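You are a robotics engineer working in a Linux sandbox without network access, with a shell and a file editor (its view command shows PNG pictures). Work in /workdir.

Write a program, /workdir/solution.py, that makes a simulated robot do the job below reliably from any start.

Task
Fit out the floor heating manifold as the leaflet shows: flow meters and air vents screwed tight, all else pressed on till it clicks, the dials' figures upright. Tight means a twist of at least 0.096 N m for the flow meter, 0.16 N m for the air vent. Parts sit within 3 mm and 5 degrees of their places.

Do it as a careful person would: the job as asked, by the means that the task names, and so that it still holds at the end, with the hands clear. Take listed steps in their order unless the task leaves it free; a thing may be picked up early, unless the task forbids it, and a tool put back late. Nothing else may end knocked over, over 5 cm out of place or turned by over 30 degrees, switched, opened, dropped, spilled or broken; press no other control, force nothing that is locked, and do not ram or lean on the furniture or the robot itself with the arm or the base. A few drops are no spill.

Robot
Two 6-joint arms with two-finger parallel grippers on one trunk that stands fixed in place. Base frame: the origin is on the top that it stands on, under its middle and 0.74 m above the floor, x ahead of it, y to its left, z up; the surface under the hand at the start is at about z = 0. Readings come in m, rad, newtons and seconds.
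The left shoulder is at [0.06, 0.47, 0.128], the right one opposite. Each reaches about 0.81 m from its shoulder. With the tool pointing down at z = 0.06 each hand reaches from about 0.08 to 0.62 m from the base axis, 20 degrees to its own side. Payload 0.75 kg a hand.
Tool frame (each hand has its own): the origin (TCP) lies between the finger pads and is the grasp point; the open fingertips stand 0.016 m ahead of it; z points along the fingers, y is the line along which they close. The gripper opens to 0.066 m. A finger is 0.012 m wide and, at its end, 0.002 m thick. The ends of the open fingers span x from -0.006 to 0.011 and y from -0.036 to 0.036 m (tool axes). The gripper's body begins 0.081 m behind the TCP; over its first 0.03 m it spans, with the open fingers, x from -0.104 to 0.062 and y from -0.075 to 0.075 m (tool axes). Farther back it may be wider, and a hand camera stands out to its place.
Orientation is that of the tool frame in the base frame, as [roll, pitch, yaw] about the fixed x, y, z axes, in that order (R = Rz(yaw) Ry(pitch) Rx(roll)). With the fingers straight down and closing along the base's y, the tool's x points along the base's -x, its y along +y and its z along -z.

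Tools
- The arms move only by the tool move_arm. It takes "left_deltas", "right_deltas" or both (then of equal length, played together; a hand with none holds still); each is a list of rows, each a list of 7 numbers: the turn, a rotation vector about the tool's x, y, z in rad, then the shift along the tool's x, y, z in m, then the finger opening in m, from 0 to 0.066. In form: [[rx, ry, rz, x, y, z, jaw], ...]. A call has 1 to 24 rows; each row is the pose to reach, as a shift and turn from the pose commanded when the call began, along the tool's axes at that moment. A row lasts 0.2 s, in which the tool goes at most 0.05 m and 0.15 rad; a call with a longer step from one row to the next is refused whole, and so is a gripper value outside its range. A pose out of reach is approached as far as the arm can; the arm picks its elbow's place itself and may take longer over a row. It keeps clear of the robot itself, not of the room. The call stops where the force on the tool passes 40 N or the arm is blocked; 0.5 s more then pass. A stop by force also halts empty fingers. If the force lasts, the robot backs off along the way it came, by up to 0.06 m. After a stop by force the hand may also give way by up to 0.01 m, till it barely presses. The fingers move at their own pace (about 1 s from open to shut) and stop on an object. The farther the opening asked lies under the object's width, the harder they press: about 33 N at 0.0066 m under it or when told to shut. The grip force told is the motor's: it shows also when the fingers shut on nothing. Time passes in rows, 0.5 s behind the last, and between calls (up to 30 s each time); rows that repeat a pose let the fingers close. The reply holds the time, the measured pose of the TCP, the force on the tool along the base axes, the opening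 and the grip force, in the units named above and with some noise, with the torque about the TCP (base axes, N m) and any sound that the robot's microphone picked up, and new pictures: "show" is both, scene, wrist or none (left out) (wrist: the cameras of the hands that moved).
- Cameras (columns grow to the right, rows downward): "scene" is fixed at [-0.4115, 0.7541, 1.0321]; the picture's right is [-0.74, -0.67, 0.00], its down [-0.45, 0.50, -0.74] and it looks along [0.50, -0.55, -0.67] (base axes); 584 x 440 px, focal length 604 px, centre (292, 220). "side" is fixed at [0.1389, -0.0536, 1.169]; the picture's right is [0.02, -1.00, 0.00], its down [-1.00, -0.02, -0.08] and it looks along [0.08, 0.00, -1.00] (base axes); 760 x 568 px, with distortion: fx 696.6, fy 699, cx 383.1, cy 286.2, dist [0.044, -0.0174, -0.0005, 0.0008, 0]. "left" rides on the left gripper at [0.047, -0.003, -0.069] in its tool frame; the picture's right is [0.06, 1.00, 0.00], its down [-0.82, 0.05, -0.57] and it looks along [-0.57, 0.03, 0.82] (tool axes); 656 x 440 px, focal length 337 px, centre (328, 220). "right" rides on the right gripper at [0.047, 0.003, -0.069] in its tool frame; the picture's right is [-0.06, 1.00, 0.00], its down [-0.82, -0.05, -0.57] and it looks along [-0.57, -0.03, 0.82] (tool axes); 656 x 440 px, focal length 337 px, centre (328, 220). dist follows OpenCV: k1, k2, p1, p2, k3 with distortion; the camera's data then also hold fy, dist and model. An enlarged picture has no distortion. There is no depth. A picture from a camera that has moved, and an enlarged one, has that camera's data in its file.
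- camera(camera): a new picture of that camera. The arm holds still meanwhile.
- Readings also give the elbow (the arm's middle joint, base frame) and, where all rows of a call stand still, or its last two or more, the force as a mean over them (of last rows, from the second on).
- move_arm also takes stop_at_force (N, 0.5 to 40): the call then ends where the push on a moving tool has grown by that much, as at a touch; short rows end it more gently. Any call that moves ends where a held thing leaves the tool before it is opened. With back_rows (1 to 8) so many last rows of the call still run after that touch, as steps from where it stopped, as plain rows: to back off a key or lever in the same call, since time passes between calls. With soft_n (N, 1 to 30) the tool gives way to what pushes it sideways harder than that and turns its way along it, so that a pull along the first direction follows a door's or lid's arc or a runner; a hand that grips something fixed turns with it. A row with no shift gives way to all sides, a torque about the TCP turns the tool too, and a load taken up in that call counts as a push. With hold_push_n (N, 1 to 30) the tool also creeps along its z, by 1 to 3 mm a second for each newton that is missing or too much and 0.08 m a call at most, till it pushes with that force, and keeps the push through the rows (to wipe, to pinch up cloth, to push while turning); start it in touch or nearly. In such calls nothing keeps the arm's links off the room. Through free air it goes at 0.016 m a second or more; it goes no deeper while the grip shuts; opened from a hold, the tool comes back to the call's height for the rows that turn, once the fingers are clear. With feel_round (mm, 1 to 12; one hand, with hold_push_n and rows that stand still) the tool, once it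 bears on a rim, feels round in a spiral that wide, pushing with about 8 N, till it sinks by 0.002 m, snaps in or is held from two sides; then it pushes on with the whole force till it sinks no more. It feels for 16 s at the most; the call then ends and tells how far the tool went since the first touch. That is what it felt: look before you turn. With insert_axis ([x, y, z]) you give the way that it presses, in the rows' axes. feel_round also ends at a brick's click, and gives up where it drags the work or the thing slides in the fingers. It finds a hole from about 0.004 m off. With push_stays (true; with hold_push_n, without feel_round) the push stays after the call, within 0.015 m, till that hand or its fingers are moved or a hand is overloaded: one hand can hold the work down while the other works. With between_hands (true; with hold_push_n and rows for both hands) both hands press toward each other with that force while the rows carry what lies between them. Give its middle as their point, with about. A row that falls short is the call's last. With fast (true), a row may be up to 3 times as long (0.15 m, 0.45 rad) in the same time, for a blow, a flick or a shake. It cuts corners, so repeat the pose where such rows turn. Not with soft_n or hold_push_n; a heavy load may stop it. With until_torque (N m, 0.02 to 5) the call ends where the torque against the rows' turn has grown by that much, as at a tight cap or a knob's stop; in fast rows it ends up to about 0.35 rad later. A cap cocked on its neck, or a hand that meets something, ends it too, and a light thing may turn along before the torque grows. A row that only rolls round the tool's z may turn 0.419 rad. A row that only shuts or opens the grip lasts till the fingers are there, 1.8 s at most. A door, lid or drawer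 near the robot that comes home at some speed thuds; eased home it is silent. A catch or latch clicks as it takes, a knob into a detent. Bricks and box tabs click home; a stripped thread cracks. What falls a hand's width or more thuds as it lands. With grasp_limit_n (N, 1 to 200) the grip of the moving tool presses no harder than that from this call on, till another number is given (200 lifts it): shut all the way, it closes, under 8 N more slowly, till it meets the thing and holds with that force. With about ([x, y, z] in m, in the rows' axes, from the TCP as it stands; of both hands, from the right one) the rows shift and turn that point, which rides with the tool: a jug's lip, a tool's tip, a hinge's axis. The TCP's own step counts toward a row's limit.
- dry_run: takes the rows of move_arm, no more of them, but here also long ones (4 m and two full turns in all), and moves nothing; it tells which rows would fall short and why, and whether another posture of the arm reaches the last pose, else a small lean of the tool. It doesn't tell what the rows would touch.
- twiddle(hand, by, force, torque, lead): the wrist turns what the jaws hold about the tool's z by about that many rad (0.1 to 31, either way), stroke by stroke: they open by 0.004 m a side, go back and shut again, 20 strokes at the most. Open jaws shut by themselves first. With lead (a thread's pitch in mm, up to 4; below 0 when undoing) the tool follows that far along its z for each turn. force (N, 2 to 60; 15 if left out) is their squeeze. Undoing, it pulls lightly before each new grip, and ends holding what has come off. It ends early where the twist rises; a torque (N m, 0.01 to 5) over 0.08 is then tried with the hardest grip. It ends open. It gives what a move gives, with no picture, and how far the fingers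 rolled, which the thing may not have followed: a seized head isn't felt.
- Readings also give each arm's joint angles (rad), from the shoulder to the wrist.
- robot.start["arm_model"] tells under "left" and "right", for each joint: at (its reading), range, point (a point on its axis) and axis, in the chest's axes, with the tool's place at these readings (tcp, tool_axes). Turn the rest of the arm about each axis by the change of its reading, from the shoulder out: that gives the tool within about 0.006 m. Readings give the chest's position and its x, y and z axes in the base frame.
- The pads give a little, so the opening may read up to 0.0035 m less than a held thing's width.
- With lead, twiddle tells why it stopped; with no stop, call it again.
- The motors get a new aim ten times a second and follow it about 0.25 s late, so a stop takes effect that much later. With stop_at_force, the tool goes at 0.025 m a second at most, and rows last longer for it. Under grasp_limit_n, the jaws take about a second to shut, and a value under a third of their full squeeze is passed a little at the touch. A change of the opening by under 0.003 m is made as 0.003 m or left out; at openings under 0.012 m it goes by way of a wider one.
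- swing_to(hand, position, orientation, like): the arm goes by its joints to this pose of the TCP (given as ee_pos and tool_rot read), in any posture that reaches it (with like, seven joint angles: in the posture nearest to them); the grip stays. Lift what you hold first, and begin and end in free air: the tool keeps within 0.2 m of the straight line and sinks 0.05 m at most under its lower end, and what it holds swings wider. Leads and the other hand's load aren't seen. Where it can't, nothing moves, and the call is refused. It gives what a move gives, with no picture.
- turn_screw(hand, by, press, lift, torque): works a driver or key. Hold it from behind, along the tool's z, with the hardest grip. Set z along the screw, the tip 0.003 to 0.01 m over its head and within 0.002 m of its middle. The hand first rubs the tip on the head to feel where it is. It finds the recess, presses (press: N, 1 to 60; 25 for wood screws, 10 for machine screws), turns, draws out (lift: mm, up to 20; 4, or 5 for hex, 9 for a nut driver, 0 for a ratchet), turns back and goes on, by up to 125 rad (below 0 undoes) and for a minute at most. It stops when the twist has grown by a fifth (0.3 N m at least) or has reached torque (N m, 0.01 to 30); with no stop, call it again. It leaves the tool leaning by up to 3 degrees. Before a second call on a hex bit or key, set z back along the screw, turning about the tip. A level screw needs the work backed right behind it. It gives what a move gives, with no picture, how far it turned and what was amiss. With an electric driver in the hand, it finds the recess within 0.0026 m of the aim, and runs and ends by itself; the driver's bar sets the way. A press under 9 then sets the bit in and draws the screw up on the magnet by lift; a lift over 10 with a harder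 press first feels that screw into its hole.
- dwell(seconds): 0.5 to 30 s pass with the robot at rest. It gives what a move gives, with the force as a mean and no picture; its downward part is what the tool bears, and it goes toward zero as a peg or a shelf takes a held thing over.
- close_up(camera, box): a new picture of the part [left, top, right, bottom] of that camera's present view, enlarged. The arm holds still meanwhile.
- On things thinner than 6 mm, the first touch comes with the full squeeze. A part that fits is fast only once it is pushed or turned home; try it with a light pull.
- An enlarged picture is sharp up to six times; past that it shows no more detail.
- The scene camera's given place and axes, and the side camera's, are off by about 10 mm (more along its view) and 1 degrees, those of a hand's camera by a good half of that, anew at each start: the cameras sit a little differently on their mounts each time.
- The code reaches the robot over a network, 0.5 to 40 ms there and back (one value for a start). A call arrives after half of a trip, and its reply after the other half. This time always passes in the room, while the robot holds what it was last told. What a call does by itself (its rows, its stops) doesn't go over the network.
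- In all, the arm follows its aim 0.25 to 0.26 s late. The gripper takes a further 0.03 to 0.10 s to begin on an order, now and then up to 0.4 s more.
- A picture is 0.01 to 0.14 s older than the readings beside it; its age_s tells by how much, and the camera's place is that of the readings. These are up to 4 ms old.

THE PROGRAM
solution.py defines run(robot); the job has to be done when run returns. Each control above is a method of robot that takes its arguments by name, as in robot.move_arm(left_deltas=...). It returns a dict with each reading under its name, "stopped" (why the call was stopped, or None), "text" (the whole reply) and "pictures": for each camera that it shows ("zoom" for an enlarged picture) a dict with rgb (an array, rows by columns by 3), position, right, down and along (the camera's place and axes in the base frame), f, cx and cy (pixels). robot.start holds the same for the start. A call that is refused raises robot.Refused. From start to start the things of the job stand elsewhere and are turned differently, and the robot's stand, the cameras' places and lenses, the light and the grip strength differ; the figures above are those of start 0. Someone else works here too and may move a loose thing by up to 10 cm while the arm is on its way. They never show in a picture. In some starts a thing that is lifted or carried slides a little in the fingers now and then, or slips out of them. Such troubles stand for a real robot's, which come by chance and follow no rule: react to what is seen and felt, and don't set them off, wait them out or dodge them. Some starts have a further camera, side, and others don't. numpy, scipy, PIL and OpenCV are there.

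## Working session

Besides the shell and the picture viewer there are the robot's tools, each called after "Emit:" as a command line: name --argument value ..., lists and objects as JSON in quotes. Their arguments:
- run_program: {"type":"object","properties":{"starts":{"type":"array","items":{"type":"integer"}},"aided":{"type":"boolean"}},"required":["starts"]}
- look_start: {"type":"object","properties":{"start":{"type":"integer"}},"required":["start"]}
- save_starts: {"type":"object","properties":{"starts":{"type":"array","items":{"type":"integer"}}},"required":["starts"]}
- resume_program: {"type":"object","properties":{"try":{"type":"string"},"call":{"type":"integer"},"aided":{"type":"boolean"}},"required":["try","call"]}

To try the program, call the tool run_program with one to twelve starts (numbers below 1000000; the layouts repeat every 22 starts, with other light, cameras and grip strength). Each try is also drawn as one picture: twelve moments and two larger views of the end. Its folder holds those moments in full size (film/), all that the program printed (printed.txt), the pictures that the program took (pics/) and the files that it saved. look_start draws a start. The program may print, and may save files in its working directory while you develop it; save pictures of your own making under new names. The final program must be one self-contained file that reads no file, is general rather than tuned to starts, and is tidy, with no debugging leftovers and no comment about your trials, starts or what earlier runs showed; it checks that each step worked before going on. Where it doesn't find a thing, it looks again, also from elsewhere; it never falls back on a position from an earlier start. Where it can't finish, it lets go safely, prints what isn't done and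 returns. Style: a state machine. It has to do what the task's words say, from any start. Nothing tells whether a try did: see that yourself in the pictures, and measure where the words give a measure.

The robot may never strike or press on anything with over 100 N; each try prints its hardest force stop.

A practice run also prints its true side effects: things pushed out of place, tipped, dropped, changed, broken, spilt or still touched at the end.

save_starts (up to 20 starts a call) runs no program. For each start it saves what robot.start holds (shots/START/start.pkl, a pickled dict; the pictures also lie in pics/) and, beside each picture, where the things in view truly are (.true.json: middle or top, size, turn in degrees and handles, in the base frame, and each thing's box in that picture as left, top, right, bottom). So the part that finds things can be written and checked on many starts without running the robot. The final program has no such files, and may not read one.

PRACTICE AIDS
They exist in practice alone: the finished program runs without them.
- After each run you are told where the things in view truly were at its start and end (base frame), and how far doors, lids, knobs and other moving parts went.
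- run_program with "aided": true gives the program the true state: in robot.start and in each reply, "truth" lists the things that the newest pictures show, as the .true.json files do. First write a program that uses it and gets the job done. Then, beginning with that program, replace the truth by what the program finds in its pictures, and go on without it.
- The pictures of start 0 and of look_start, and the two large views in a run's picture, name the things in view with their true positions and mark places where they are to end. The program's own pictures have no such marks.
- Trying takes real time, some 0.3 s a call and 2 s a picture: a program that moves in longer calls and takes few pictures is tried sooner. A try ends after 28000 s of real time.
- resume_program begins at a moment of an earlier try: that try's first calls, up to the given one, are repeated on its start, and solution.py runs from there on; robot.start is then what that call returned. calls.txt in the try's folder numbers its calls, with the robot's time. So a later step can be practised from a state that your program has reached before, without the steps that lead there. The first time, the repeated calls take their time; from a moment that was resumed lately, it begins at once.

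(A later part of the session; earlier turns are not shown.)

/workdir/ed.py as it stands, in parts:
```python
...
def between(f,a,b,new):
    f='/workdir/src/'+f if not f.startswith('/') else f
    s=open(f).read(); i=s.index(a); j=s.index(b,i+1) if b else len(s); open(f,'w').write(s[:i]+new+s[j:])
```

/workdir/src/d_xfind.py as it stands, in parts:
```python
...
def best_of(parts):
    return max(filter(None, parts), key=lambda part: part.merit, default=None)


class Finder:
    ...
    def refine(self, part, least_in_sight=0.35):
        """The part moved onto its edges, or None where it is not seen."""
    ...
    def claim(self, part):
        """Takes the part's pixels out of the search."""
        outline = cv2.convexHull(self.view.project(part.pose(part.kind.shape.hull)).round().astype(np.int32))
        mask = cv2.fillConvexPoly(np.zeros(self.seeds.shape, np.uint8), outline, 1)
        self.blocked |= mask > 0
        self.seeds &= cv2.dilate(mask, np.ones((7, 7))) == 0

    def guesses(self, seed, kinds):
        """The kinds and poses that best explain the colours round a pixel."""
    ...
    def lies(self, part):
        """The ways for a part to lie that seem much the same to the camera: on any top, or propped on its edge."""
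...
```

```bash
cd /workdir && cat src/i_choose.py src/g_arm.py
```

```text
# ---------------------------------------------------------------- choosing grips

def best_spin(rate, spins=SPINS):
    """The best rating and its spin. rate(spin, floor) may give up once it is under the floor."""
    best = (BEARABLE, None)
    for spin in spins:
        if (score := rate(spin, best[0])) > best[0]:
            best = (score, spin)
    return best


@dataclass
class Pick:
    arm: Arm
    part: Part
    grip: Grip
    spin: float
    score: float
    relay: bool = False       # whether the part is to be laid down and taken anew
    shove: np.ndarray = None  # how far the fingers are to move along the table, if they only push the part

    @property
    def tool(self):
        return self.grip.tool(self.part.pose, self.spin)


class Chooser:
    """Chooses arms, parts, grips and seats for one kind of part, in the room as it is now."""

    def __init__(self, room, kind, spoilt=(), gone=None):
        """spoilt: picks that have failed, and that are the last resort. gone: a part to think away."""
        self.room, self.kind, self.spoilt = room, kind, spoilt
        self.seats = [seat for seat in room.seats if seat.kind is kind and not seat.filled]
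        self.space = functools.cache(lambda arm, *without: room.space(arm, gone, *without))
        self.seat_for = functools.cache(self.seat_for)

    def rate_visit(self, arm, part, tool, grip, floor):
        """How good this pose of the tool is for taking a loose part or laying it down."""
        if tool.axis[2] > -0.45:
            return -math.inf
        return self.space(arm, part).rate([tool, backed(tool, STAND_OFF), tool.shifted(LIFT * Z)], grip.opening, floor)

    def blame(self, arm, tool):
        """What is taken off the rating of a pose for the failures at it."""
        return 1.5 * MM * sum(pick.arm is arm and norm(pick.tool.p - tool.p) < 0.01
                              and norm(pick.tool.twist_to(tool)[:3]) < 0.4 for pick in self.spoilt)

    def rate_pick(self, arm, part, grip, spin, floor):
        tool = grip.tool(part.pose, spin)
        return self.rate_visit(arm, part, tool, grip, floor) - self.blame(arm, tool)

    def rate_put(self, arm, seat, grip, spin, floor):
        tools = [grip.tool(seat.at(height), spin) for height in (seat.home, seat.mouth + HOVER)]
        blame = 2.5 * MM * self.room.setbacks[arm, grip]
        return self.space(arm).rate([*tools, backed(tools[0], STAND_OFF)], grip.opening, floor + blame) - blame

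    def seat_for(self, arm, grip, spins=tuple(SPINS)):
        """The rating, spin and seat for a part in this grip. Far seats come first, as near parts would bar the way."""
        home = self.room.calibration.bench().inv(shoulder(arm.hand))
        best = (BEARABLE, None, None)
        for seat in sorted(self.seats, key=lambda seat: seat.tries - norm(seat.spot - home)):
            score, spin = best_spin(functools.partial(self.rate_put, arm, seat, grip), spins)
            if score > best[0]:
                best = (score, spin, seat)
            if best[0] > GOOD:
                break
        return best

    def candidates(self, parts, grips):
        pairs = [(arm, part) for arm in self.room.arms for part in parts]
        bench = self.room.calibration.bench()
        distance = {pair: norm(bench(pair[1].middle) - shoulder(pair[0].hand)) for pair in pairs}
        return [(*pair, grip) for grip in grips for pair in sorted(pairs, key=distance.get) if distance[pair] < 0.8]

    def direct(self, parts):
        """The best pick from which a part goes straight to a seat, or None."""
        best = None
        for arm, part, grip in self.candidates(parts, self.kind.grips):
            def rate(spin, floor):
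                score = self.rate_pick(arm, part, grip, spin, floor)
                if part.read and score > floor:
                    return min(score, self.seat_for(arm, grip, (spin,))[0])
                return score

            if self.seat_for(arm, grip)[0] > (best.score if best else BEARABLE):
                score, spin = best_spin(rate)
                score = min(score, self.seat_for(arm, grip)[0])
                if score > (best.score + 0.5 * MM if best else BEARABLE):
                    best = Pick(arm, part, grip, spin, score)
                if score > GOOD:
                    break
        return best

    def by_way_of_table(self, parts, grips):
        """The best pick from which a part can be laid down where a direct pick gets it, or None."""
        picks = []
        for arm, part, grip in self.candidates(parts, grips):
            score, spin = best_spin(functools.partial(self.rate_pick, arm, part, grip))
            if spin is not None:
                picks.append(Pick(arm, part, grip, spin, score, relay=True))
            if sum(pick.score > GOOD for pick in picks) >= 4:
                break
        picks.sort(key=lambda pick: -min(pick.score, GOOD))
        return next((pick for pick in picks[:8] if self.stage(pick.arm, pick.grip, pick.part)), None)

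    def best_pick(self, parts):
        best = self.direct(parts)
        for grips in (self.kind.grips, self.kind.rough):
            if not best or best.score < 0.5 * MM:
                relay = self.by_way_of_table(parts, grips)
                best = relay if relay and (not best or relay.score > best.score + 1.5 * MM) else best
        return best

    def shoves(self, part, way):
        """The ways in which the fingertips can get behind a part and push it this far."""
        ahead, skin = unit(way), part.pose(part.kind.shape.hull) - part.middle
        behind = np.r_[part.middle[:2], part.lowest] + ((skin @ ahead).min() - 14 * MM) * ahead
        travel = way + 8 * MM * ahead
        for aside, (arm, _, fingers) in itertools.product((0, 5 * MM, -5 * MM), self.candidates([part], FINGERTIPS)):
            spot = Pose(behind + aside * np.cross(Z, ahead))

            def rate(spin, floor):
                tool = fingers.tool(spot, spin)
                score = self.rate_visit(arm, None, tool, fingers, max(floor, 0)) - self.blame(arm, tool)
                stops = [tool.shifted(share * travel) for share in (0.2, 0.4, 0.6, 0.8, 1)]
                return score if score <= max(floor, 0) else min(score, self.space(arm, part).rate(
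                    [*stops, backed(stops[-1], STAND_OFF)], fingers.opening, floor))

            score, spin = best_spin(rate, SPINS[::3])
            if score > 0:
                yield Pick(arm, part, Grip(part.pose.inv @ fingers.tool(spot, spin), 0), 0, score, shove=travel)

    def best_shove(self, part):
        """The shortest push along the table that gets a part out of a tight place and to a good grip, or None."""
        others = Solids(self.room.fixtures + self.room.part_solids([part]))
        skin, afterwards = part.pose(part.kind.shape.dots[0][::3]), Chooser(self.room, self.kind, gone=part)
        least, bearings = min(others.gaps(skin).min(), 0) - 2 * MM, list(SPINS[::3])
        for distance in (0.04, 0.07, 0.1, 0.13, 0.17):
            for bearing in bearings.copy():
                way = distance * heading(bearing)
                there = dataclasses.replace(part, pose=part.pose.shifted(way))
                swept = np.concatenate([skin + share * way for share in np.linspace(0, 1, 12)])
                free = self.room.on_table(there.middle) and others.gaps(swept).min() > least
                if not free or not (pick := next(self.shoves(part, way), None)):
                    bearings.remove(bearing)
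                elif (onward := afterwards.best_pick([there])) and onward.score > GOOD:
                    return pick
        return None

    def choose(self):
        parts = sorted((part for part in self.room.loose if part.kind is self.kind), key=lambda part: -part.merit)
        parts = [part for part in parts if part.on_seat] or parts[:len(parts) + self.room.missing(self.kind)]
        best = self.best_pick(parts)
        if not best or best.score < -1.5 * MM:
            return next(filter(None, (self.best_shove(part) for part in parts if not part.on_seat)), best)
        return best

    def free_spots(self, *without):
        """Open places on the table, those that both arms reach best first."""
        cells = self.room.cells[self.room.on_table(self.room.cells)]
        gaps = Solids(self.room.fixtures + self.room.part_solids(without)).gaps(cells).min(0)
        base = self.room.calibration.bench()(cells)
        cost = np.max([norm(base - shoulder(hand)) for hand in HANDS], 0) - 2 * np.minimum(gaps, 0.07)
        spots = []
        for k in np.argsort(cost):
            if gaps[k] > 0.04 and base[k, 0] > 0.05 and all(norm(cells[k] - spot) > 0.06 for spot in spots):
                spots.append(cells[k])
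                yield cells[k]

    def stagings(self, arm, grip, part=None):
        """Ways to lay down a part in this grip: as the part lying there and the tool's pose."""
        tilts, read = [tilt for tilt in self.kind.rests if tilt < 180], (part or self.room.held).read
        for spot in itertools.islice(self.free_spots(part), 30):
            for tilt, lift in itertools.product(tilts, (1 * MM, 6 * MM)):
                for bearing in np.arange(0, 360, 45 if tilt else 360) * DEG:
                    laid = self.kind.at_rest(spot, tilt, bearing)
                    tool_at = functools.partial(grip.tool, laid.pose.shifted(lift * Z))
                    score, spin = best_spin(lambda spin, floor: self.rate_visit(arm, part, tool_at(spin), grip, floor))
                    if score > 0:
                        yield Part(self.kind, laid.pose @ Pose(R=about_z(spin)), read=read), tool_at(spin)

    def stage(self, arm, grip, part=None):
        """The first of these from which a direct pick gets the part, or None."""
        for count, (laid, tool) in enumerate(itertools.islice(self.stagings(arm, grip, part), 24)):
            onward = self.direct([laid])
            if onward and onward.score > (GOOD if count < 8 else 0):
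                return laid, tool
        return None


# ---------------------------------------------------------------- moving an arm

COMPLIANCE = np.array([2.2, 2.2, 2.2, 13, 8, 20]) * 1e-3  # rad per N m
WRIST_FRICTION = 0.04  # N m
REST = np.array([0.0, -0.3, 1.6, 0, 1.85, 0])


class Mishap(Exception):
    """A move that could not be made, or that did not end as it should."""


def joint_lag(hand, q, way):
    """How far the command has to lead each joint against sag and friction, moving this way (-1 to 1)."""
    upper, fore, tool = links(hand, q)
    wrist = fore(FOREARM * Z)
    masses = ((0.8, (upper.p + fore.p) / 2), (0.7, (fore.p + wrist) / 2), (1.0, wrist + tool.R @ [-0.01, 0, 0.07]))
    joints = ((upper.p, Z, 0), (upper.p, upper.R[:, 1], 0), (fore.p, fore.R[:, 1], 1), (wrist, fore.axis, 2),
              (wrist, fore.R @ about_z(q[3])[:, 1], 2), (wrist, tool.axis, 2))
    load = np.array([sum(9.8 * mass * (axis[1] * (centre - point)[0] - axis[0] * (centre - point)[1])
                         for mass, centre in masses[first:]) for point, axis, first in joints])
    friction = 1e-3 * (np.array([1.8, 2.8, 3, 3.5, 4.3, 4]) + 1.5 * np.abs(load))
    return way * friction - COMPLIANCE * load - np.array([0, 0.0021, 0, 0, 0, 0])


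class Arm:
    """One arm, moved by its joints so that their friction and give can be allowed for."""

    def __init__(self, robot, hand, calibration):
        self.robot, self.hand, self.calibration = robot, hand, calibration
        self.grip, self.width, self.clicked = JAW_OPEN, 0, False
        self.take(robot.start)
        self.aim, self.in_step = self.q + joint_lag(hand, self.q, 0), False

    def take(self, reply):
        self.q = read_joints(reply, self.hand)
        self.jaw = reply[f"{self.hand}_opening"]
        self.force = np.array(reply[f"{self.hand}_ft_force"])
        self.twist = -np.array(reply[f"{self.hand}_ft_torque"]) @ read_pose(reply, self.hand).axis
        for sound in re.findall("snap|pop", " ".join(re.findall("heard:.*", reply.get("text", "")))):
            self.clicked = sound == "snap"

    @property
    def tool(self):
        return self.calibration.tool(self.hand, self.q)

    @property
    def at_rest(self):
        return np.abs(self.q - REST)[:3].max() < 0.2

    @property
    def holding(self):
        return self.grip == 0 and abs(self.jaw - self.width + 2 * MM) < 5.5 * MM

    def solids(self, q):
        upper, fore, tool = (self.calibration.bench().inv @ link for link in links(self.hand, q))
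        return (placed([box(-45, 100, -45, 45, 0, 340)], upper) + placed([post(0, 0, 48, 0, 340)], fore)
                + placed([box(-125, 63, -76, 76, -200, -70), box(-26, 31, -60, 60, -70, 16)], tool))

    def joints(self, pose):
        return self.calibration.joints(self.hand, pose)

    def reach(self, pose, near):
        q = self.joints(pose)
        if q is None or np.abs(q - near).max() > 1:
            raise Mishap("a pose is out of reach")
        return q

    def command(self, control, **arguments):
        try:
            reply = control(**arguments)
        except self.robot.Refused as refusal:
            raise Mishap(f"refused: {refusal}") from None
        self.take(reply)
        if reply["stopped"] or "out of reach" in reply["text"]:
            self.aim, self.in_step = self.q, False
            raise Mishap(f"stopped: {reply['stopped']}" if reply["stopped"] else "a pose is out of reach")

    def swing(self, q):
        """Goes to a posture by an absolute command, after which the aim is known exactly."""
        aim = q + joint_lag(self.hand, q, np.tanh((q - self.q) / 0.02))
        pose = forward(self.hand, aim)
        self.command(self.robot.swing_to, hand=self.hand, position=pose.p.tolist(),
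                     orientation=Rotation.from_matrix(pose.R).as_euler("xyz").tolist(),
                     like=np.insert(aim * joint_signs(self.hand), 2, 0).tolist())
        self.aim, self.in_step = aim, True

    def send(self, aims, **options):
        """Plays these joint aims, a row each."""
        for batch in np.array_split(np.array(aims), math.ceil(len(aims) / 24)):
            start = forward(self.hand, self.aim).inv
            steps = [start @ forward(self.hand, aim) for aim in batch]
            rows = np.array([[*turn_vector(step.R), *step.p, min(self.grip, JAW_OPEN)] for step in steps])
            self.command(self.robot.move_arm, **{f"{self.hand}_deltas": rows.tolist()}, **options)
            self.aim = batch[-1]
            if np.abs(self.aim - self.q).max() > 0.15:
                self.aim, self.in_step = self.q, False
                raise Mishap("the arm fell short")

    def play(self, aims, step, spin=0.135):
        """Passes through these aims in rows of about this step and spin, and gives the arm a row to catch up."""
        way = np.array([self.aim, *aims])
        way = np.concatenate([way[:1]] + [np.linspace(a, b, 2 + int(np.abs(b - a).max() / 0.1))[1:]
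                                          for a, b in zip(way, way[1:])])
        poses = [forward(self.hand, aim) for aim in way]
        twists = np.array([a.twist_to(b) for a, b in zip(poses, poses[1:])])
        rows = np.max([norm(twists[:, :3]) / spin, norm(twists[:, 3:]) / step,
                       np.abs(np.diff(way[:, :5], axis=0)).max(1) / 0.17], 0)
        rows = np.r_[0, np.cumsum(rows + 1e-6)]
        moments = np.r_[np.linspace(0, rows[-1], 1 + math.ceil(rows[-1]))[1:], rows[-1]]
        aims = np.array([np.interp(moments, rows, joint) for joint in way.T]).T
        self.send(aims, **({"fast": True} if spin > 0.15 else {}))

    def follow(self, path, step=0.045, spin=0.135, way=0, lead=0):
        """Moves through these postures. way: how the joints that stay still are to lean on their friction."""
        aims, before = [], self.q
        for q in path:
            way = np.clip(way + (q - before) / 0.004, -1, 1)
            lag = joint_lag(self.hand, q, way) + lead
            aims += [before + lag, q + lag]
            before = q
        self.play(aims, step, spin)

    def bearing_down(self, point, force):
        """The way and the lead with which the hand presses straight down through a point with about this force."""
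        slopes = jacobian(lambda angles: self.calibration.tool(self.hand, angles), self.q)
        sinking = np.linalg.solve(slopes, np.r_[0, 0, 0, -3 * MM * Z])
        wrench = np.r_[np.cross(point - self.tool.p, -force * Z), -force * Z]
        return {"way": np.clip(sinking / 0.004, -1, 1), "lead": COMPLIANCE * (slopes.T @ wrench)}

    def line(self, goal, step=0.02, within=None):
        """Moves the tool straight to a pose, and then corrects it till it is within so much of it."""
        start, path = self.tool, [self.q]
        count = 1 + int(norm(goal.p - start.p) / 0.015 + norm(start.twist_to(goal)[:3]) / 0.15)
        for k in range(count):
            path.append(self.reach(start.toward(goal, (k + 1) / count), path[-1]))
        self.follow(path[1:], step)
        for _ in range(3 if within else 0):
            if norm((goal.p - self.tool.p) * (1, 1, 0.4)) > within:
                self.nudge(path[-1])

    def nudge(self, q):
        """A small correction: joints that have to turn back first take up their friction."""
        need, lag = q - self.q, self.aim - self.q
        edge = joint_lag(self.hand, q, 0.85 * np.sign(need))
        self.play([np.where(np.abs(need) < 0.0012, self.aim, q + np.where(need * (edge - lag) > 0, edge, lag))], 2.5 * MM)

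    def press(self, tool, point, force):
        q, bearing = self.reach(tool, self.q), self.bearing_down(point, force)
        self.play([q + joint_lag(self.hand, q, bearing["way"]) + bearing["lead"]], 3 * MM)

    def relax(self, force=0):
        """Stops pressing, but for this force."""
        self.play([self.q + joint_lag(self.hand, self.q, 0) + self.bearing_down(self.tool.p, force)["lead"]], 0.03)

    def settle(self):
        self.send([self.aim])

        self.grip = opening
        self.settle()

    def pinch(self, width):
        """Shuts the fingers on something this wide."""
        self.width = width
        self.set_grip(0)
        self.check_hold()

    def check_hold(self):
        if not self.holding:
            raise Mishap("the part is not in the grip")
```

```bash
cd /workdir && cat src/f_plan.py; cat t75.py t77.py off.py harness.py mk.py h_cap.py sm.sh
```

```text
# ---------------------------------------------------------------- keeping clear

def skin(x0, x1, y0, y1, z0, z1, step=16):
    """Points about a step apart on the faces of a box, from sizes in mm."""
    axes = [np.linspace(a, b, 2 + int((b - a) / step)) for a, b in ((x0, x1), (y0, y1), (z0, z1))]
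    points = np.stack(np.meshgrid(*axes), -1).reshape(-1, 3)
    return points[((points == (x0, y0, z0)) | (points == (x1, y1, z1))).any(1)] * MM


def finger_probes():
    """Points on the finger at +y when the grip is shut, and the room that each of them needs."""
    sections = np.array([[-68, -20, 22, 6, 27], [-52, -26, 31, 5.5, 27], [-30, -17, 20, 3.5, 20.3],
                         [0, -8, 13, 0.5, 7.2], [15.5, -5, 10, 0, 2.3]])
    points = []
    for z in (15.5, 11, 6, 0, -7, -15, -24, -34, -44, -54, -66):
        x0, x1, y0, y1 = (np.interp(z, sections[:, 0], column) for column in sections[:, 1:].T)
        points += [(x, y, z) for x in np.linspace(x0, x1, 4) for y in (y0, y1)]
    points = np.array(points) * MM
    return points, np.clip(-points[:, 2] * 0.05, 0, 3 * MM)


FINGER_PROBES, FINGER_ROOM = finger_probes()
BODY_PROBES = np.concatenate([skin(-22, 25, -76, 76, -102, -75), skin(26, 63, -10, 10, -98, -71),
                              skin(-125, -62, -25, 25, -138, -92, 22), skin(-55, -30, -20, 20, -110, -86, 30)])


AMPLE, GOOD, BEARABLE = 6 * MM, 2 * MM, -4 * MM  # ratings of a pose
STAND_OFF, LIFT, HOVER, ROOMY = 45 * MM, 35 * MM, 10 * MM, 20 * MM
JOINT_WEIGHTS = np.array([1, 1, 1, 0.4, 0.4, 0.3])
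LOWEST_JOINTS = JOINT_RANGE[0] + (0, 0, 0.5, 0, 0, 0)  # the elbow stays well bent
SPINS = np.arange(36) * 10 * DEG


def backed(tool, distance):
    return tool.shifted(-distance * tool.axis)


@dataclass
class Strokes:
    """The poses and postures, one of the spins apart, through which a hand turns a screwed part."""
    arm: "Arm"
    tools: tuple
    postures: tuple
    lean: float

    @property
    def angle(self):
        return max(0, len(self.tools) - 1) * SPINS[1]

    @property
    def value(self):
        return self.angle / (1 + 0.6 * abs(self.lean) * self.angle)

    @property
    def path(self):
        """The postures less the first. An upright hand only rolls."""
        path = np.array(self.postures) - self.postures[0]
        return path if self.lean else path * np.eye(6)[5]

    @property
    def spin(self):
        return 0.135 if self.lean else 0.35


class Space:
    """The room as it is for one arm at one moment: what that arm reaches and what it keeps clear of."""

    def __init__(self, arm, solids):
        self.arm, self.solids = arm, Solids(solids)

    def posture(self, tool, spare=0.0):
        """The joint readings for this pose of the tool, or None if the arm has not that much to spare there."""
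        q = self.arm.joints(tool)
        if q is None or (q < LOWEST_JOINTS + spare).any() or (q > JOINT_RANGE[1] - spare).any():
            return None
        return q

    def nearest_posture(self, tool):
        """The same for this pose, drawn toward the shoulder as far as needed."""
        inward = unit((self.arm.calibration.bench().inv(shoulder(self.arm.hand)) - tool.p) * (1, 1, 0))
        postures = (self.posture(tool.shifted(step * 0.015 * inward), 0.05) for step in range(12))
        return next((q for q in postures if q is not None), None)

    def clearance(self, q, jaw, enough, load=None):
        """The room round arm, hand and the balls (points in tool axes, radii) that stand for a held part.

        Room over the table counts fourfold, as its height is known best.
        """
        _, fore, tool = (self.arm.calibration.bench().inv @ link for link in
                         links(self.arm.hand, q + self.arm.calibration.offsets(self.arm.hand)))
        finger = FINGER_PROBES + jaw / 2 * Y
        fingers, finger_room = np.r_[finger, finger * (1, -1, 1)], np.r_[FINGER_ROOM, FINGER_ROOM]
        limbs = np.r_[fore(np.outer(np.linspace(0, FOREARM, 7), Z)), tool(np.outer((-0.135, -0.165), Z))]
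        groups = [(tool(fingers), finger_room), (tool(BODY_PROBES), 4 * MM), (limbs, 48 * MM)]
        if load is not None:
            groups.append((tool(load[0]), load[1]))
        least = KEEP_OUT.clearance(forward(self.arm.hand, q)(np.r_[fingers, BODY_PROBES]), 2 * MM, enough)
        for points, radii in groups:
            over_table = (points[:, 2] - radii).min()
            least = self.solids.clearance(points, radii, min(least, 4 * over_table))
            if least < -6 * MM:
                break
        return least

    def rate(self, tools, jaw, floor=-math.inf):
        """How good it is to pass through these poses: the least clearance, less a little for an awkward posture."""
        postures = [self.posture(tool, 0.09) for tool in tools]
        if any(q is None or np.abs(q - postures[0]).max() > 1.2 for q in postures):
            return -math.inf
        q, elbow = postures[0], min(q[2] for q in postures)
        awkward = MM * (0.5 * abs(q[3]) + 0.15 * abs(q[5]) + 4 * max(0, 0.95 - q[2]) + 4 * max(0, 0.6 - q[4])
                        + 35 * max(0, 0.75 - elbow) + 8 * abs(tools[0].R[2, 1]))
        least = AMPLE
        for q in postures:
            if least - awkward > floor:
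                least = self.clearance(q, jaw, least)
        return least - awkward

    def strokes(self, point, jaw):
        """The best clockwise stroke about the upright through a point: a long one, with little lean."""
        best = Strokes(self.arm, [], [], 0)
        for lean in np.array([0, 12, -12, 22, -22, 32, -32, 42]) * DEG:
            grip = Pose(R=DOWN @ about_y(lean)) @ Pose(-6 * MM * Z)
            ring, run = [], []
            for spin in SPINS:
                tool = Pose(point, about_z(-spin)) @ grip
                q = self.posture(tool, 0.1)
                clear = q is not None and self.posture(backed(tool, STAND_OFF), 0.05) is not None
                ring.append((tool, q) if clear and self.clearance(q, jaw, 3 * MM) > 2 * MM else None)
            for stop in ring * 2:
                run = [] if not stop else run + [stop] if run and np.abs(stop[1] - run[-1][1]).max() < 0.6 else [stop]
                if len(run) > 3 and (strokes := Strokes(self.arm, *zip(*run), lean)).value > best.value:
                    best = strokes
            if best.angle > np.pi:
                break
        return best

    def vantage(self, centre, distance, worth):
        """The posture, among those that aim the camera at the centre, whose view is worth most, and that worth."""
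        mount, best = self.arm.calibration.mount(self.arm.hand), (0, None)
        for yaw in np.arange(12) * np.pi / 6:
            for tilt in np.array([17, 0, -18, 35]) * DEG:
                R = about_z(yaw) @ DOWN @ about_y(tilt)
                tool = Pose(centre - R @ mount(distance * unit(np.array([0, -0.3, 1]))), R)
                q = self.posture(tool, 0.1)
                if q is not None and tool.p[2] > 0.1:
                    effort = 1 + 0.06 * np.abs(q - self.arm.q).sum()
                    value = worth(tool @ mount) / effort
                    if value > best[0] and self.clearance(q, JAW_OPEN, ROOMY) >= ROOMY:
                        best = (value, q)
        return best

    def ways_up(self, q, clear):
        """The clear paths from a posture straight up, each a step longer than the last, and on to a folded arm."""
        tool, paths = self.arm.calibration.tool(self.arm.hand, q), [[q]]
        for rise in np.arange(0.035, 0.33 - tool.p[2], 0.035):
            last, higher = paths[-1][-1], self.posture(tool.shifted(rise * Z))
            if higher is None or np.abs(higher - last).max() > 0.6 or not clear(last, higher):
                break
            paths.append([*paths[-1], higher])
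        folded = np.array([q[0], -0.3, 1.6, 0, 1.6, q[5]])
        return paths + [[*paths[-1], folded]] * clear(paths[-1][-1], folded)

    def route(self, goal, jaw, load=None):
        """Postures through which the arm gets to the goal and the pace at which it may, or None if there is no way.

        The room that the arm needs grows with the distance from either end, and so does its height over the table.
        """
        ends = [(forward(self.arm.hand, q).p, self.clearance(q, jaw, ROOMY, load)) for q in (self.arm.q, goal)]

        def clear(a, b):
            for q in dense([a, b], 0.035):
                place = forward(self.arm.hand, q).p
                needed = min(pace * ROOMY, *(there - slack + 0.15 * pace * norm(place - end) for end, there in ends))
                lowest = min(0.11, *(end[2] - 0.04 + 2 * pace * norm((place - end)[:2]) for end, _ in ends))
                if place[2] < lowest or self.clearance(q, jaw, needed, load) < needed:
                    return False
            return True

        for pace, slack, rounds in ((1, 1.5 * MM, 0), (0.6, 3 * MM, 150), (0.25, 6 * MM, 600)):
            if path := join([self.ways_up(q, clear) for q in (self.arm.q, goal)], clear, rounds):
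                return path, pace
        return None


def length(path):
    return np.abs(np.diff(path, axis=0) * JOINT_WEIGHTS).max(1).sum()


def join(trees, clear, rounds):
    """A clear path out along one of the first tree's paths and back along one of the second's, or None.

    Where the two do not meet, they sprout at random for so many rounds.
    """
    chance, pairs = np.random.default_rng(0), list(itertools.product(*trees))
    for count in range(rounds + 1):
        for out, back in sorted(pairs, key=lambda pair: length(pair[0] + pair[1][::-1]))[:6 if count else None]:
            if clear(out[-1], back[-1]):
                return out[1:] + back[::-1]
        side, pairs = count % 2, []
        stem = trees[side][chance.integers(len(trees[side]))]
        step = chance.normal(size=6) * chance.uniform(0.03, 0.3) / JOINT_WEIGHTS
        q = np.clip(stem[-1] + step, LOWEST_JOINTS + 0.1, JOINT_RANGE[1] - 0.1)
        if clear(stem[-1], q):
            trees[side].append([*stem, q])
            pairs = [(trees[side][-1], other)[::1 - 2 * side] for other in trees[1 - side]]
    return None


def dense(path, step):
    """Postures along a path, no more than a step apart in any of the long joints, or thrice that in the wrist."""
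    return np.concatenate([np.linspace(a, b, 2 + int(length([a, b]) / step))[1:] for a, b in zip(path, path[1:])])
exec(open('off.py').read())
def say(*a): pass
d='runs/035_start12/'
job=load(d+'j1277.pk'); room=job.room
def test(n,part):
    v,D=loadview(d+'v%04d.pk'%n); arm=[a for a in room.arms if a.hand==D['hand']][0]; F=room.finder(arm,v)
    ins,m=F.colour_match(part)
    if ins<.3 or norm(part.middle-F.eye)>.55: return
    spread=np.diag([0.02,0.02,0.12,4*MM,4*MM,1.5*MM])
    best=None
    for pts,px in [(None,None)]+list(v.search(F.edges_of(part.kind)(part.pose),25,keep=2)):
        P=part.pose
        if pts is not None:
            b,a=(v.on_level(w.mean(0),part.middle[2]) for w in (v.project(pts),px)); P=P.shifted(a-b)
        fit=v.fit(F.edges_of(part.kind),P,P(part.kind.shape.middle),spread,(6,3))
        if not best or fit.share>best.share: best=fit
    q=Part(part.kind,best.pose); ins,m=F.colour_match(q)
    print(n,'dist %.2f well %d in %.2f match %.2f share %.2f'%(norm(part.middle-F.eye),well_seen(part.middle,F.eye),ins,m,best.share),(q.middle-part.middle)*1e3,'again',bool(F.again(part)),'new',[p.kind.name for p in F.new_parts([part.kind]) if norm(p.middle-part.middle)<.03])
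N=sorted(int(f[-12:-8].lstrip('o')) if 0 else int(os.path.basename(f)[1:5]) for f in _g.glob(d+'o*_scan.jpg'))
A=ACTUATOR.at_rest(np.array([-.1235,-.4445,0]),0,0); R=RING.at_rest(np.array([.027,-.517,0]),0,0)
for n in N:
    if n>22 and n<1330: test(n,A)
print('ring')
for n in N:
    if 22<n<1100: test(n,R)
exec(open('off.py').read())
def say(*a): pass
d='runs/035_start12/'
job=load(d+'j1277.pk'); room=job.room
ims=[]
for n in (327,341,1249,1304):
    v,D=loadview(d+'v%04d.pk'%n); arm=[a for a in room.arms if a.hand==D['hand']][0]; F=room.finder(arm,v)
    im=v.rgb.copy(); im[F.seeds]=im[F.seeds]*.5+(127,0,0); im[F.blocked]=im[F.blocked]*.7+(0,60,0)
    g=F.guesses; S=[]
    F.guesses=lambda seed,kinds:(S.append(seed),g(seed,kinds))[1]
    t=time.time(); P=F.new_parts(KINDS); print(n,len(S),len(P),'%.1fs'%(time.time()-t))
    for s in S: cv2.circle(im,s.tolist(),3,(255,255,0),-1)
    ims.append(im)
cv2.imwrite('v/a.png',np.vstack([np.hstack(ims[:2]),np.hstack(ims[2:])])[...,::-1])
# offline: load a job checkpoint with the present source
import glob as _g, pickle, time, json, sys, os
exec(compile(''.join(open(f).read() for f in sorted(_g.glob('/workdir/src/*.py')))+open('/workdir/harness.py').read(),'all_src','exec'))
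from mont import mont
def say(*a): print(*a)
class _Fake:
    Refused=KeyError
def load(path):
    f=_Fake(); f.start=pickle.load(open(os.path.dirname(path)+'/start.pk','rb')); _S['robot']=_Robot(f)
    return _Unpickler(open(path,'rb')).load()[0]
def loadview(path):
    d=pickle.load(open(path,'rb'))
    v=View(dict(rgb=d['rgb'],f=d['f'],cx=d['centre'][0]+.5,cy=d['centre'][1]+.5),Pose(*d['cam'])); T=Pose(*d['tool'])
    for k in finger_hulls(d['jaw']): v.hide(T(k),3)
    return v,d
COL={'dark':(255,0,255),'red':(0,255,0),'blue':(255,255,0),'brass':(0,255,255),'white':(255,0,0),'wood':(0,0,255),'bright':(255,0,0)}
def draw(v,E,s=1,im=None):
    if im is None: im=cv2.resize(v.rgb,None,fx=s,fy=s,interpolation=cv2.INTER_CUBIC)
    E,px,n=v.trace(E)
    for p,m in zip(px,E.material): cv2.circle(im,tuple(((p+.5)*s*16-8).round().astype(int).tolist()),14,COL.get(MATERIALS[m],(255,128,0)),-1,cv2.LINE_AA,4)
    return im


# ================= development harness (not part of the final program)
import os as _os, pickle as _pk, time as _time, sys as _sys, traceback as _tb, json as _json
np.set_printoptions(precision=1, suppress=True, linewidth=200)
_S = {'clock': 0, 'calls': 0, 'n': 0, 'log': []}
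def say(*a): print('%.0f #%d' % (_S['clock'], _S['calls']), *a, file=open('dev.txt', 'a'))
def _tw(t): return t * np.r_[[1 / DEG] * 3, [1e3] * 3]
class _Robot:
    def __init__(s, r): s.__dict__.update(r=r, start=r.start, Refused=r.Refused)
    def __getattr__(s, name):
        if name.startswith('__'): raise AttributeError(name)
        def f(**k):
            _S['calls'] += 1
            try: r = getattr(s.r, name)(**k)
            except s.Refused: _S['calls'] -= 1; raise
            _S['clock'] = r.get('clock', _S['clock'])
            extra = [l for l in r['text'].split('\n') if l and not l.startswith(('clock', 'left_', 'right_', 'left joints allow', 'right joints allow', 'chest', 'stops so', 'taken', 'truth'))]
            if extra and name not in ('camera', 'close_up'): say('      !', name, str(extra)[:420])
            return r
        return f
def _wrap(cls, name, after):
    old = getattr(cls, name)
    def new(s, *a, **k):
        t = _time.process_time(); r = old(s, *a, **k); _S['t' + name] = _S.get('t' + name, 0) + _time.process_time() - t
        after(s, r, *a, **k); return r
    setattr(cls, name, new)
_COL = [(255,0,255),(0,255,0),(255,255,0),(0,255,255),(255,0,0),(0,0,255),(255,0,0)]
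def _keep(view, tag, *E):
    im = view.rgb.copy()
    for e in E:
        e, px, n = view.trace(e)
        for p, m in zip(px, e.material): cv2.circle(im, tuple((p * 16).round().astype(int).tolist()), 12, _COL[m], -1, cv2.LINE_AA, 4)
    cv2.imwrite('o%04d_%s.jpg' % (_S['calls'], tag), im[..., ::-1], [1, 88])
def _desc(p): return '%s %s tilt %.0f d%.1f' % (p.kind.name, (p.middle * 1e3).round(), np.arccos(np.clip(p.pose.axis[2], -1, 1)) / DEG, p.doubt * 1e3)
_old_absorb = Calibration.absorb
def _absorb(s, at, pivot, fit): _S['fit'] = '%.2f %d %s' % (fit.share, fit.count, _tw(Pose(pivot).twist_to(fit.pose @ Pose(pivot)))); _old_absorb(s, at, pivot, fit)
Calibration.absorb = _absorb
def _look(s, v, arm):
    say('    look', arm.hand[0], _S['fit'] if v.anchored else 'free'); _S['view'] = v
    _pk.dump(dict(rgb=v.rgb, f=v.f, centre=v.centre, cam=(v.camera.p, v.camera.R), tool=(arm.tool.p, arm.tool.R), jaw=arm.jaw, hand=arm.hand, q=arm.q, bench=s.calibration.state[:4].copy(), leaflet=(s.leaflet.p, s.leaflet.R), state=_S.get('state'),
                  held=s.held and (s.held.kind.name, s.held.pose.p, s.held.pose.R), seats=[(t.filled, t.done) for t in s.seats], loose=[(p.kind.name, p.pose.p, p.pose.R, p.doubt) for p in s.loose], other=[a.q for a in s.arms]), open('v%04d.pk' % _S['calls'], 'wb'))
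_wrap(Room, 'look', _look)
def _scan(s, r, arm, view):
    _keep(view, 'scan', *[p.kind.shape.edges(p.pose, view.camera.p) for p in s.loose]); now = {id(p): _desc(p) for p in s.loose}; was = _S.get('known', {})
    say('    scan missing', [s.missing(k) for k in KINDS], 'interest %.0f' % s.interest.sum(), '+', [d for i, d in now.items() if i not in was], '-', [d for i, d in was.items() if i not in now]); _S['known'] = now; _S.setdefault('refs', []).extend(s.loose)
_wrap(Room, 'scan', _scan)
_old_locate = View.locate
def _locate(s, *a, **k): _S['prev'] = _S.get('last'); f = _S['last'] = _old_locate(s, *a, **k); return f
View.locate = _locate
def _held(s, r, arm, view):
    H = s.held.pose; say('    held', r, '%.2f/%.2f %d' % (_S['prev'].share, _S['last'].share, _S['last'].count), 'slid', _tw((arm.tool @ H).twist_to(_S['last'].pose)), 'mid', s.held.middle * 1e3, 'lean %.1f %.1f' % (np.arctan2(H.axis[0], -H.axis[2]) / DEG, np.arcsin(H.axis[1]) / DEG), 'jaw %.1f' % (arm.jaw * 1e3))
    _keep(view, 'held', s.held.kind.shape.edges(arm.tool @ H, view.camera.p))
_wrap(Room, 'sight_held', _held)
def _seated(s, r, arm, view, seat):
    f = _S['last']; say('    seated', seat.name, r is not None, '%.2f %d' % (f.share, f.count), _tw(seat.at(seat.home).twist_to(f.pose))); _keep(view, 'seated', seat.kind.shape.edges(f.pose, view.camera.p))
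_wrap(Room, 'sight_seated', _seated)
def _choose(s, p):
    say('  pick', p and (p.arm.hand, _desc(p.part), 'lean %.0f' % (np.arctan2(-p.grip.pose.axis[0], -p.grip.pose.axis[2]) / DEG) + " w%.0f %s" % (p.grip.width * 1e3, "relay" if p.relay else "" if p.shove is None else "SHOVE %s" % (p.shove * 1e3)), 'spin %.0f' % (p.spin / DEG), 'score %.1f' % (p.score * 1e3)))
_wrap(Chooser, 'choose', _choose)
def _line(s, r, goal, *a, **k):
    if _S.get('state') in ('GRASP', 'SET_DOWN', 'SHOVE') and k.get('step'): say('      line z %.1f' % (goal.p[2] * 1e3), _tw(goal.twist_to(s.tool))[3:], 'F', s.force)
_wrap(Arm, 'line', _line)
_wrap(Arm, 'press', lambda s, r, tool, point, force: say('      press %.0f' % force, 'z %.1f' % (point[2] * 1e3), _tw(tool.twist_to(s.tool)), 'F', s.force))
def _follow(s, r, path, *a, **k):
    if 'lead' in k: say('      turn %.0f twist %.2f z %.1f jaw %.1f' % (len(path) * 10, s.twist, s.tool.p[2] * 1e3, s.jaw * 1e3), 'F', s.force, 'T', np.array(_S['reply'][s.hand + '_ft_torque']) * 100)
_wrap(Arm, 'follow', _follow)
_wrap(Space, 'strokes', lambda s, r, *a: say('    strokes', s.arm.hand, 'lean %.0f angle %.0f' % (r.lean / DEG, r.angle / DEG)))
_wrap(Room, 'next_vantage', lambda *a, **k: None)
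_wrap(Space, 'route', lambda s, r, *a, **k: r and r[1] < 1 and say('    route pace', r[1], len(r[0])))
class _Pickler(_pk.Pickler):
    def persistent_id(s, o):
        if isinstance(o, _Robot): return 'robot'
        if isinstance(o, Kind): return o.name
        if isinstance(o, State): return 'S:' + o.name
    def reducer_override(s, o):
        if isinstance(o, type) and globals().get(o.__name__) is o and o.__module__ == __name__: return eval, ('__import__("builtins")._G[%r]' % o.__name__,)
        return NotImplemented
class _Unpickler(_pk.Unpickler):
    def persistent_load(s, i): return _S['robot'] if i == 'robot' else State[i[2:]] if i[:2] == 'S:' else next(k for k in KINDS if k.name == i)
import builtins as _b; _b._G = globals()
_old_step = Job.step
def _step(s, state):
    _S['state'] = state.name; say(state.name, s.seat.name if s.seat and state.name in ('INSERT', 'SCREW') else '')
    with open('j%04d.pk' % _S['calls'], 'wb') as f: _Pickler(f).dump((s, state, _S['calls']))
    r = _old_step(s, state)
    return _HOOK(s, state, r)
Job.step = _step
def _HOOK(job, state, nxt): return nxt
_RESUME = None
def run(robot):
    R = _S['robot'] = _Robot(robot)
    try:
        if _RESUME:
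            job, state, _S['calls'] = _Unpickler(open(_RESUME, 'rb')).load(); R.start = _pk.load(open(_os.path.dirname(_RESUME) + '/start.pk', 'rb'))
        else:
            job, state = Job(R), State.LOCATE
        _pk.dump(R.start, open('start.pk', 'wb'))
        job.run(state)
    except Exception:
        say(_tb.format_exc()); print('crashed')
    say({k: round(v) for k, v in _S.items() if k[0] == 't'}, 'cpu', round(_time.process_time()))
_old_take = Arm.take
def _take(s, reply):
    _old_take(s, reply); _S['reply'] = reply
Arm.take = _take
_old_send = Arm.send
def _send(s, aims, **o):
    try: _old_send(s, aims, **o)
    finally:
        with open('moves.pk', 'ab') as f: _pk.dump((_S['calls'], _S.get('state'), s.hand, np.array(aims), s.q, s.force, np.array(_S['reply'][s.hand + '_ft_torque']), s.jaw, _S['clock']), f)
Arm.send = _send

_wrap(Job, 'sink', lambda s, r, offset, rim, floor: say('      sink off', offset[:2] * 1e3, 'rim %+.1f depth %.1f' % ((rim - s.seat.gate) * 1e3, (rim - r) * 1e3), 'at', (s.held_end - s.seat.spot)[:2] * 1e3, 'F', s.arm.force))
_old_read = read_dial
def read_dial(view, pose):
    r = _old_read(view, pose); say('    dial', r and '%.1f' % (np.arctan2(r.R[1, 0], r.R[0, 0]) / DEG)); return r
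# usage: mk.py [final] | [hook.py ...] [resume=path]
import sys,glob
s=''.join(open(f).read() for f in sorted(glob.glob('/workdir/src/*.py')))
if 'final' not in sys.argv:
    s+=open('/workdir/harness.py').read().replace("print(f\"Could","say(f\"Could")
    s=s.replace('print(f"Could not','say(f"!! Could not')
    for a in sys.argv[1:]:
        s+='\n_RESUME=%r\n'%('/workdir/'+a[7:]) if a.startswith('resume=') else '\n'+open(a).read()
compile(s,'solution','exec'); open('/workdir/solution.py','w').write(s)
def _HOOK(job,state,nxt):
    if job.mishaps>14 or _S['clock']>2400: return State.FINISH if state is not State.FINISH and nxt is not State.END else nxt
    return nxt
#!/bin/bash
# summary of mishaps and sounds per start
for d in runs/$1_start*; do echo "== $d $(grep -c ' INSERT' $d/dev.txt) ins $(grep -c ' SET_DOWN' $d/dev.txt) set $(grep -c ' SEARCH' $d/dev.txt) srch $(grep -c ' SCREW' $d/dev.txt) scr $(grep -c ' APPROACH' $d/dev.txt) appr $(grep -c 'sink off' $d/dev.txt) sinks $(grep -c 'heard: snap' $d/dev.txt) snaps $(grep -c 'look [lr] free' $d/dev.txt) free"; grep "!!\|thud\|crack\|Traceback\|seated.*False" $d/dev.txt | cut -c1-${2:-150} | head -${3:-12}; done
```

```bash
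cd /workdir && cp -r src src_bak5 && cat > /tmp/e5.py <<'EOF'
exec(open('/workdir/ed.py').read())
between('d_xfind.py','''        parts = []
        for _ in range(24):''','''            radius = (4 if found''','''        parts, (count, patches) = [], cv2.connectedComponents(self.seeds.astype(np.uint8))
        promise = np.ones(count)
        for _ in range(24):
            thick = cv2.GaussianBlur(self.seeds.astype(np.float32), (0, 0), 3) * self.seeds
            if thick.max() < 0.4:
                break
            row, column = np.unravel_index((thick * (thick >= 0.4) * promise[patches]).argmax(), thick.shape)
            seed = np.array([column, row])
            found = best_of(self.refine(there, 0.5) for guess in self.guesses(seed, kinds) for there in self.lies(guess))
            found = found if found and found.merit > 0.42 else None
            if found:
                parts.append(found)
                self.claim(found)
            else:
                promise[patches[row, column]] *= 0.6
''')
EOF
cat ed.py; python3 /tmp/e5.py; sed -n '/def new_parts/,/return parts/p' src/d_xfind.py; python3 t77.py
```

```text
def sub(f,a,b,n=1):
    f='/workdir/src/'+f if not f.startswith('/') else f
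    s=open(f).read(); assert a in s,(f,a); open(f,'w').write(s.replace(a,b,n))
def between(f,a,b,new):
    f='/workdir/src/'+f if not f.startswith('/') else f
    s=open(f).read(); i=s.index(a); j=s.index(b,i+1) if b else len(s); open(f,'w').write(s[:i]+new+s[j:])
    def new_parts(self, kinds):
        """The parts of these kinds among the pixels not yet claimed."""
        parts, (count, patches) = [], cv2.connectedComponents(self.seeds.astype(np.uint8))
        promise = np.ones(count)
        for _ in range(24):
            thick = cv2.GaussianBlur(self.seeds.astype(np.float32), (0, 0), 3) * self.seeds
            if thick.max() < 0.4:
                break
            row, column = np.unravel_index((thick * (thick >= 0.4) * promise[patches]).argmax(), thick.shape)
            seed = np.array([column, row])
            found = best_of(self.refine(there, 0.5) for guess in self.guesses(seed, kinds) for there in self.lies(guess))
            found = found if found and found.merit > 0.42 else None
            if found:
                parts.append(found)
                self.claim(found)
            else:
                promise[patches[row, column]] *= 0.6
            radius = (4 if found else 14) * MM * self.view.f / norm(self.view.on_level(seed, 0.02) - self.eye)
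            self.seeds &= cv2.circle(np.ones(thick.shape, np.uint8), seed.tolist(), int(radius) + 1, 0, -1) > 0
        return parts
327 24 2 3.7s
341 24 4 4.5s
1249 24 1 4.4s
1304 6 0 1.1s
```

View /workdir/v/a.png

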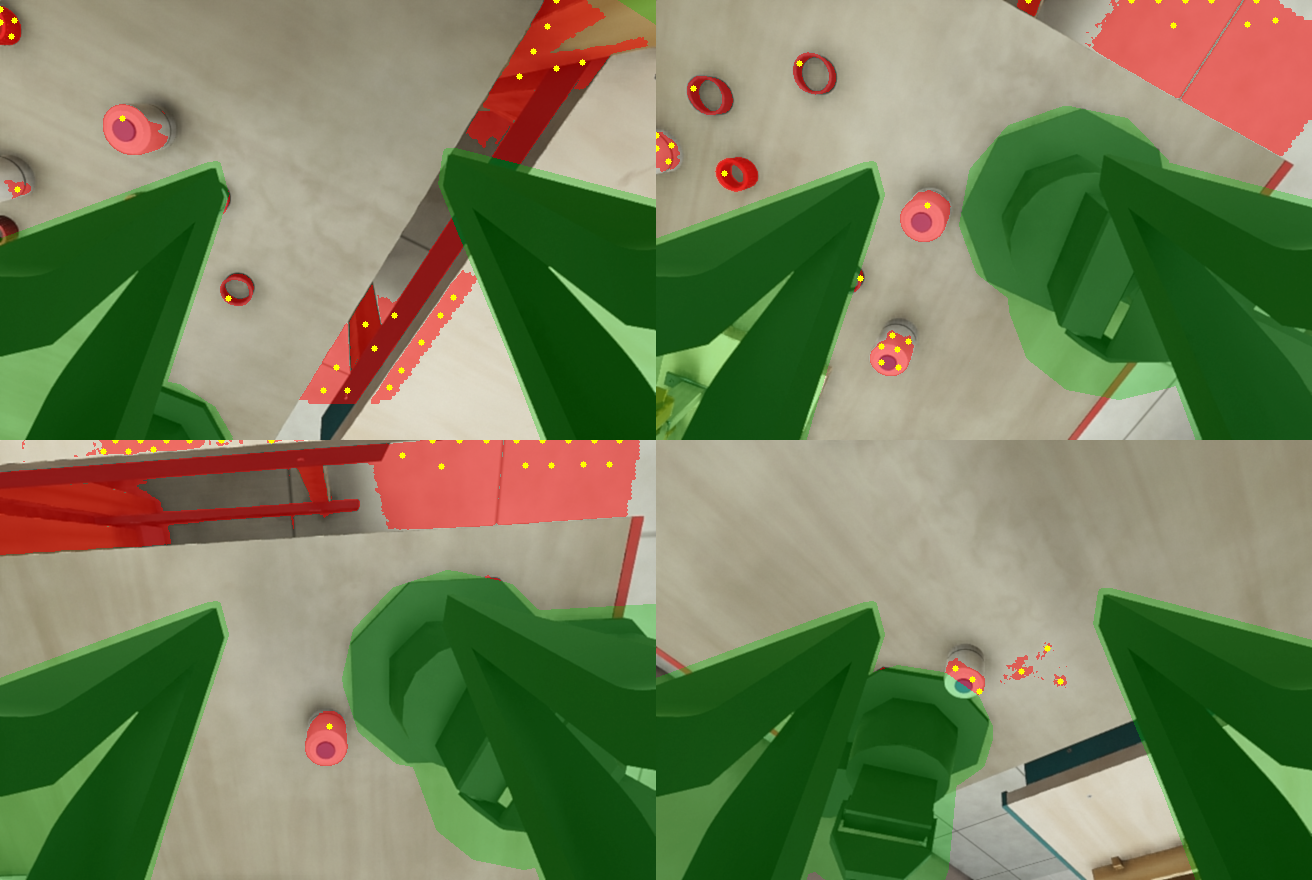

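```bash
cd /workdir && grep -l "new_parts\|room.scan" t*.py | tr '\n' ' '; ls runs/035_start12 | head -20; ls runs/035_start12 | wc -l; du -sh runs; df -h /workdir | tail -1; cat t76.py; python3 t75.py
```

```text
t27.py t33.py t34.py t36.py t75.py t77.py calls.txt
dev.txt
film
film.png
j0000.pk
j0021.pk
j0024.pk
j0034.pk
j0037.pk
j0053.pk
j0056.pk
j0058.pk
j0100.pk
j0102.pk
j0106.pk
j0115.pk
j0125.pk
j0130.pk
j0142.pk
j0146.pk
660
9.5G	runs
/dev/vda        252G   12G   70G  15% /
exec(open('off.py').read())
def say(*a): pass
d='runs/035_start12/'
job=load(d+'j1277.pk'); room=job.room
A=ACTUATOR.at_rest(np.array([-.1235,-.4445,0]),0,0); R=RING.at_rest(np.array([.027,-.517,0]),0,0)
ims=[]
for n,part in ((327,R),(341,R),(341,A),(1249,A),(1283,A),(1280,A)):
    v,D=loadview(d+'v%04d.pk'%n); arm=[a for a in room.arms if a.hand==D['hand']][0]; F=room.finder(arm,v)
    px=v.project(part.middle).round().astype(int); x,y=px; r=40 if n!=1280 else 100
    sl=(slice(max(y-r,0),y+r),slice(max(x-r,0),x+r))
    thick = cv2.GaussianBlur(F.seeds.astype(np.float32), (0, 0), 3) * F.seeds
    t=thick[sl]; k=np.unravel_index(t.argmax(),t.shape); seed=np.array([k[1]+sl[1].start,k[0]+sl[0].start])
    G=F.guesses(seed,KINDS)
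    print(n,part.kind.name,'thick %.2f'%t.max(),[(g.kind.name,round(g.tilt/DEG),round(norm(g.middle-part.middle)*1e3),[r_ and round(r_.merit,2) for r_ in (F.refine(t_,.5) for t_ in F.lies(g))]) for g in G])
    vis=np.stack([F.odds[WHITE],F.odds[DARK],F.odds[WOOD]],-1).clip(0,1)*255
    ims.append(np.vstack([cv2.resize(a[sl].astype(np.uint8),(220,220),interpolation=cv2.INTER_NEAREST) for a in (v.rgb,vis,np.stack([F.seeds*255,F.blocked*255,F.seeds*0],-1))]))
cv2.imwrite('v/a.png',np.hstack(ims)[...,::-1])
323 dist 0.54 well 0 in 1.00 match 0.71 share 0.64 [ 1.5 -1.8  0.8] again True new []
341 dist 0.34 well 1 in 1.00 match 0.94 share 0.66 [-0.7  1.2 -2.3] again True new ['valve actuator']
1049 dist 0.48 well 1 in 0.79 match 0.73 share 0.56 [ 2.  -2.8  1.7] again True new []
1095 dist 0.34 well 1 in 0.67 match 0.78 share 0.55 [-0.4 -1.  -0.7] again True new []
1249 dist 0.37 well 1 in 1.00 match 0.91 share 0.65 [-0.   2.2 -1.7] again True new ['valve actuator']
1277 dist 0.37 well 1 in 1.00 match 0.68 share 0.67 [-0.9 -0.  -0. ] again True new ['valve actuator']
1280 dist 0.13 well 1 in 1.00 match 0.45 share 0.76 [0.8 0.3 0.1] again False new []
1283 dist 0.35 well 1 in 1.00 match 0.51 share 0.76 [0.2 0.2 1.9] again True new []
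1286 dist 0.36 well 1 in 1.00 match 0.78 share 0.61 [-1.1  1.3 -1.1] again True new ['valve actuator']
1289 dist 0.13 well 1 in 1.00 match 0.44 share 0.76 [0.7 0.3 0.1] again False new []
1292 dist 0.35 well 1 in 1.00 match 0.51 share 0.79 [0.5 0.2 2. ] again True new []
1295 dist 0.36 well 1 in 1.00 match 0.76 share 0.58 [-1.   1.1 -0.8] again True new ['valve actuator']
1298 dist 0.13 well 1 in 1.00 match 0.44 share 0.66 [0.6 0.2 0.2] again False new []
1301 dist 0.35 well 1 in 1.00 match 0.63 share 0.64 [-0.2 -0.3  0.6] again True new []
1304 dist 0.38 well 1 in 1.00 match 0.64 share 0.58 [-1.  -1.5 -0.2] again True new []
1312 dist 0.35 well 1 in 0.88 match 0.84 share 0.60 [-1.1  0.6 -1.1] again True new ['valve actuator']
1316 dist 0.13 well 1 in 1.00 match 0.45 share 0.75 [0.7 0.3 0.1] again False new []
1319 dist 0.35 well 1 in 1.00 match 0.49 share 0.78 [0.3 0.1 1.6] again False new []
1322 dist 0.38 well 1 in 1.00 match 0.65 share 0.67 [-0.8  0.4  0.5] again True new ['valve actuator']
1325 dist 0.13 well 1 in 1.00 match 0.45 share 0.74 [0.7 0.1 0.1] again False new []
1328 dist 0.35 well 1 in 1.00 match 0.51 share 0.79 [0.7 0.4 1.6] again True new []
ring
327 dist 0.41 well 1 in 1.00 match 0.88 share 0.86 [-0.6  0.2 -1.1] again True new ['adapter ring']
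338 dist 0.41 well 1 in 0.32 match 0.94 share 0.79 [-1.1 -0.1  0.1] again False new []
341 dist 0.38 well 1 in 1.00 match 0.92 share 0.88 [-0.9  0.4 -1.5] again True new ['adapter ring']
1056 dist 0.39 well 1 in 0.49 match 0.94 share 0.87 [ 0.8  0.2 -0.1] again True new []
1095 dist 0.41 well 1 in 1.00 match 0.94 share 0.87 [ 0.4 -0.4 -0.7] again True new ['adapter ring']
1098 dist 0.14 well 1 in 1.00 match 0.98 share 0.91 [0.1 0.1 0.6] again True new ['adapter ring']
```

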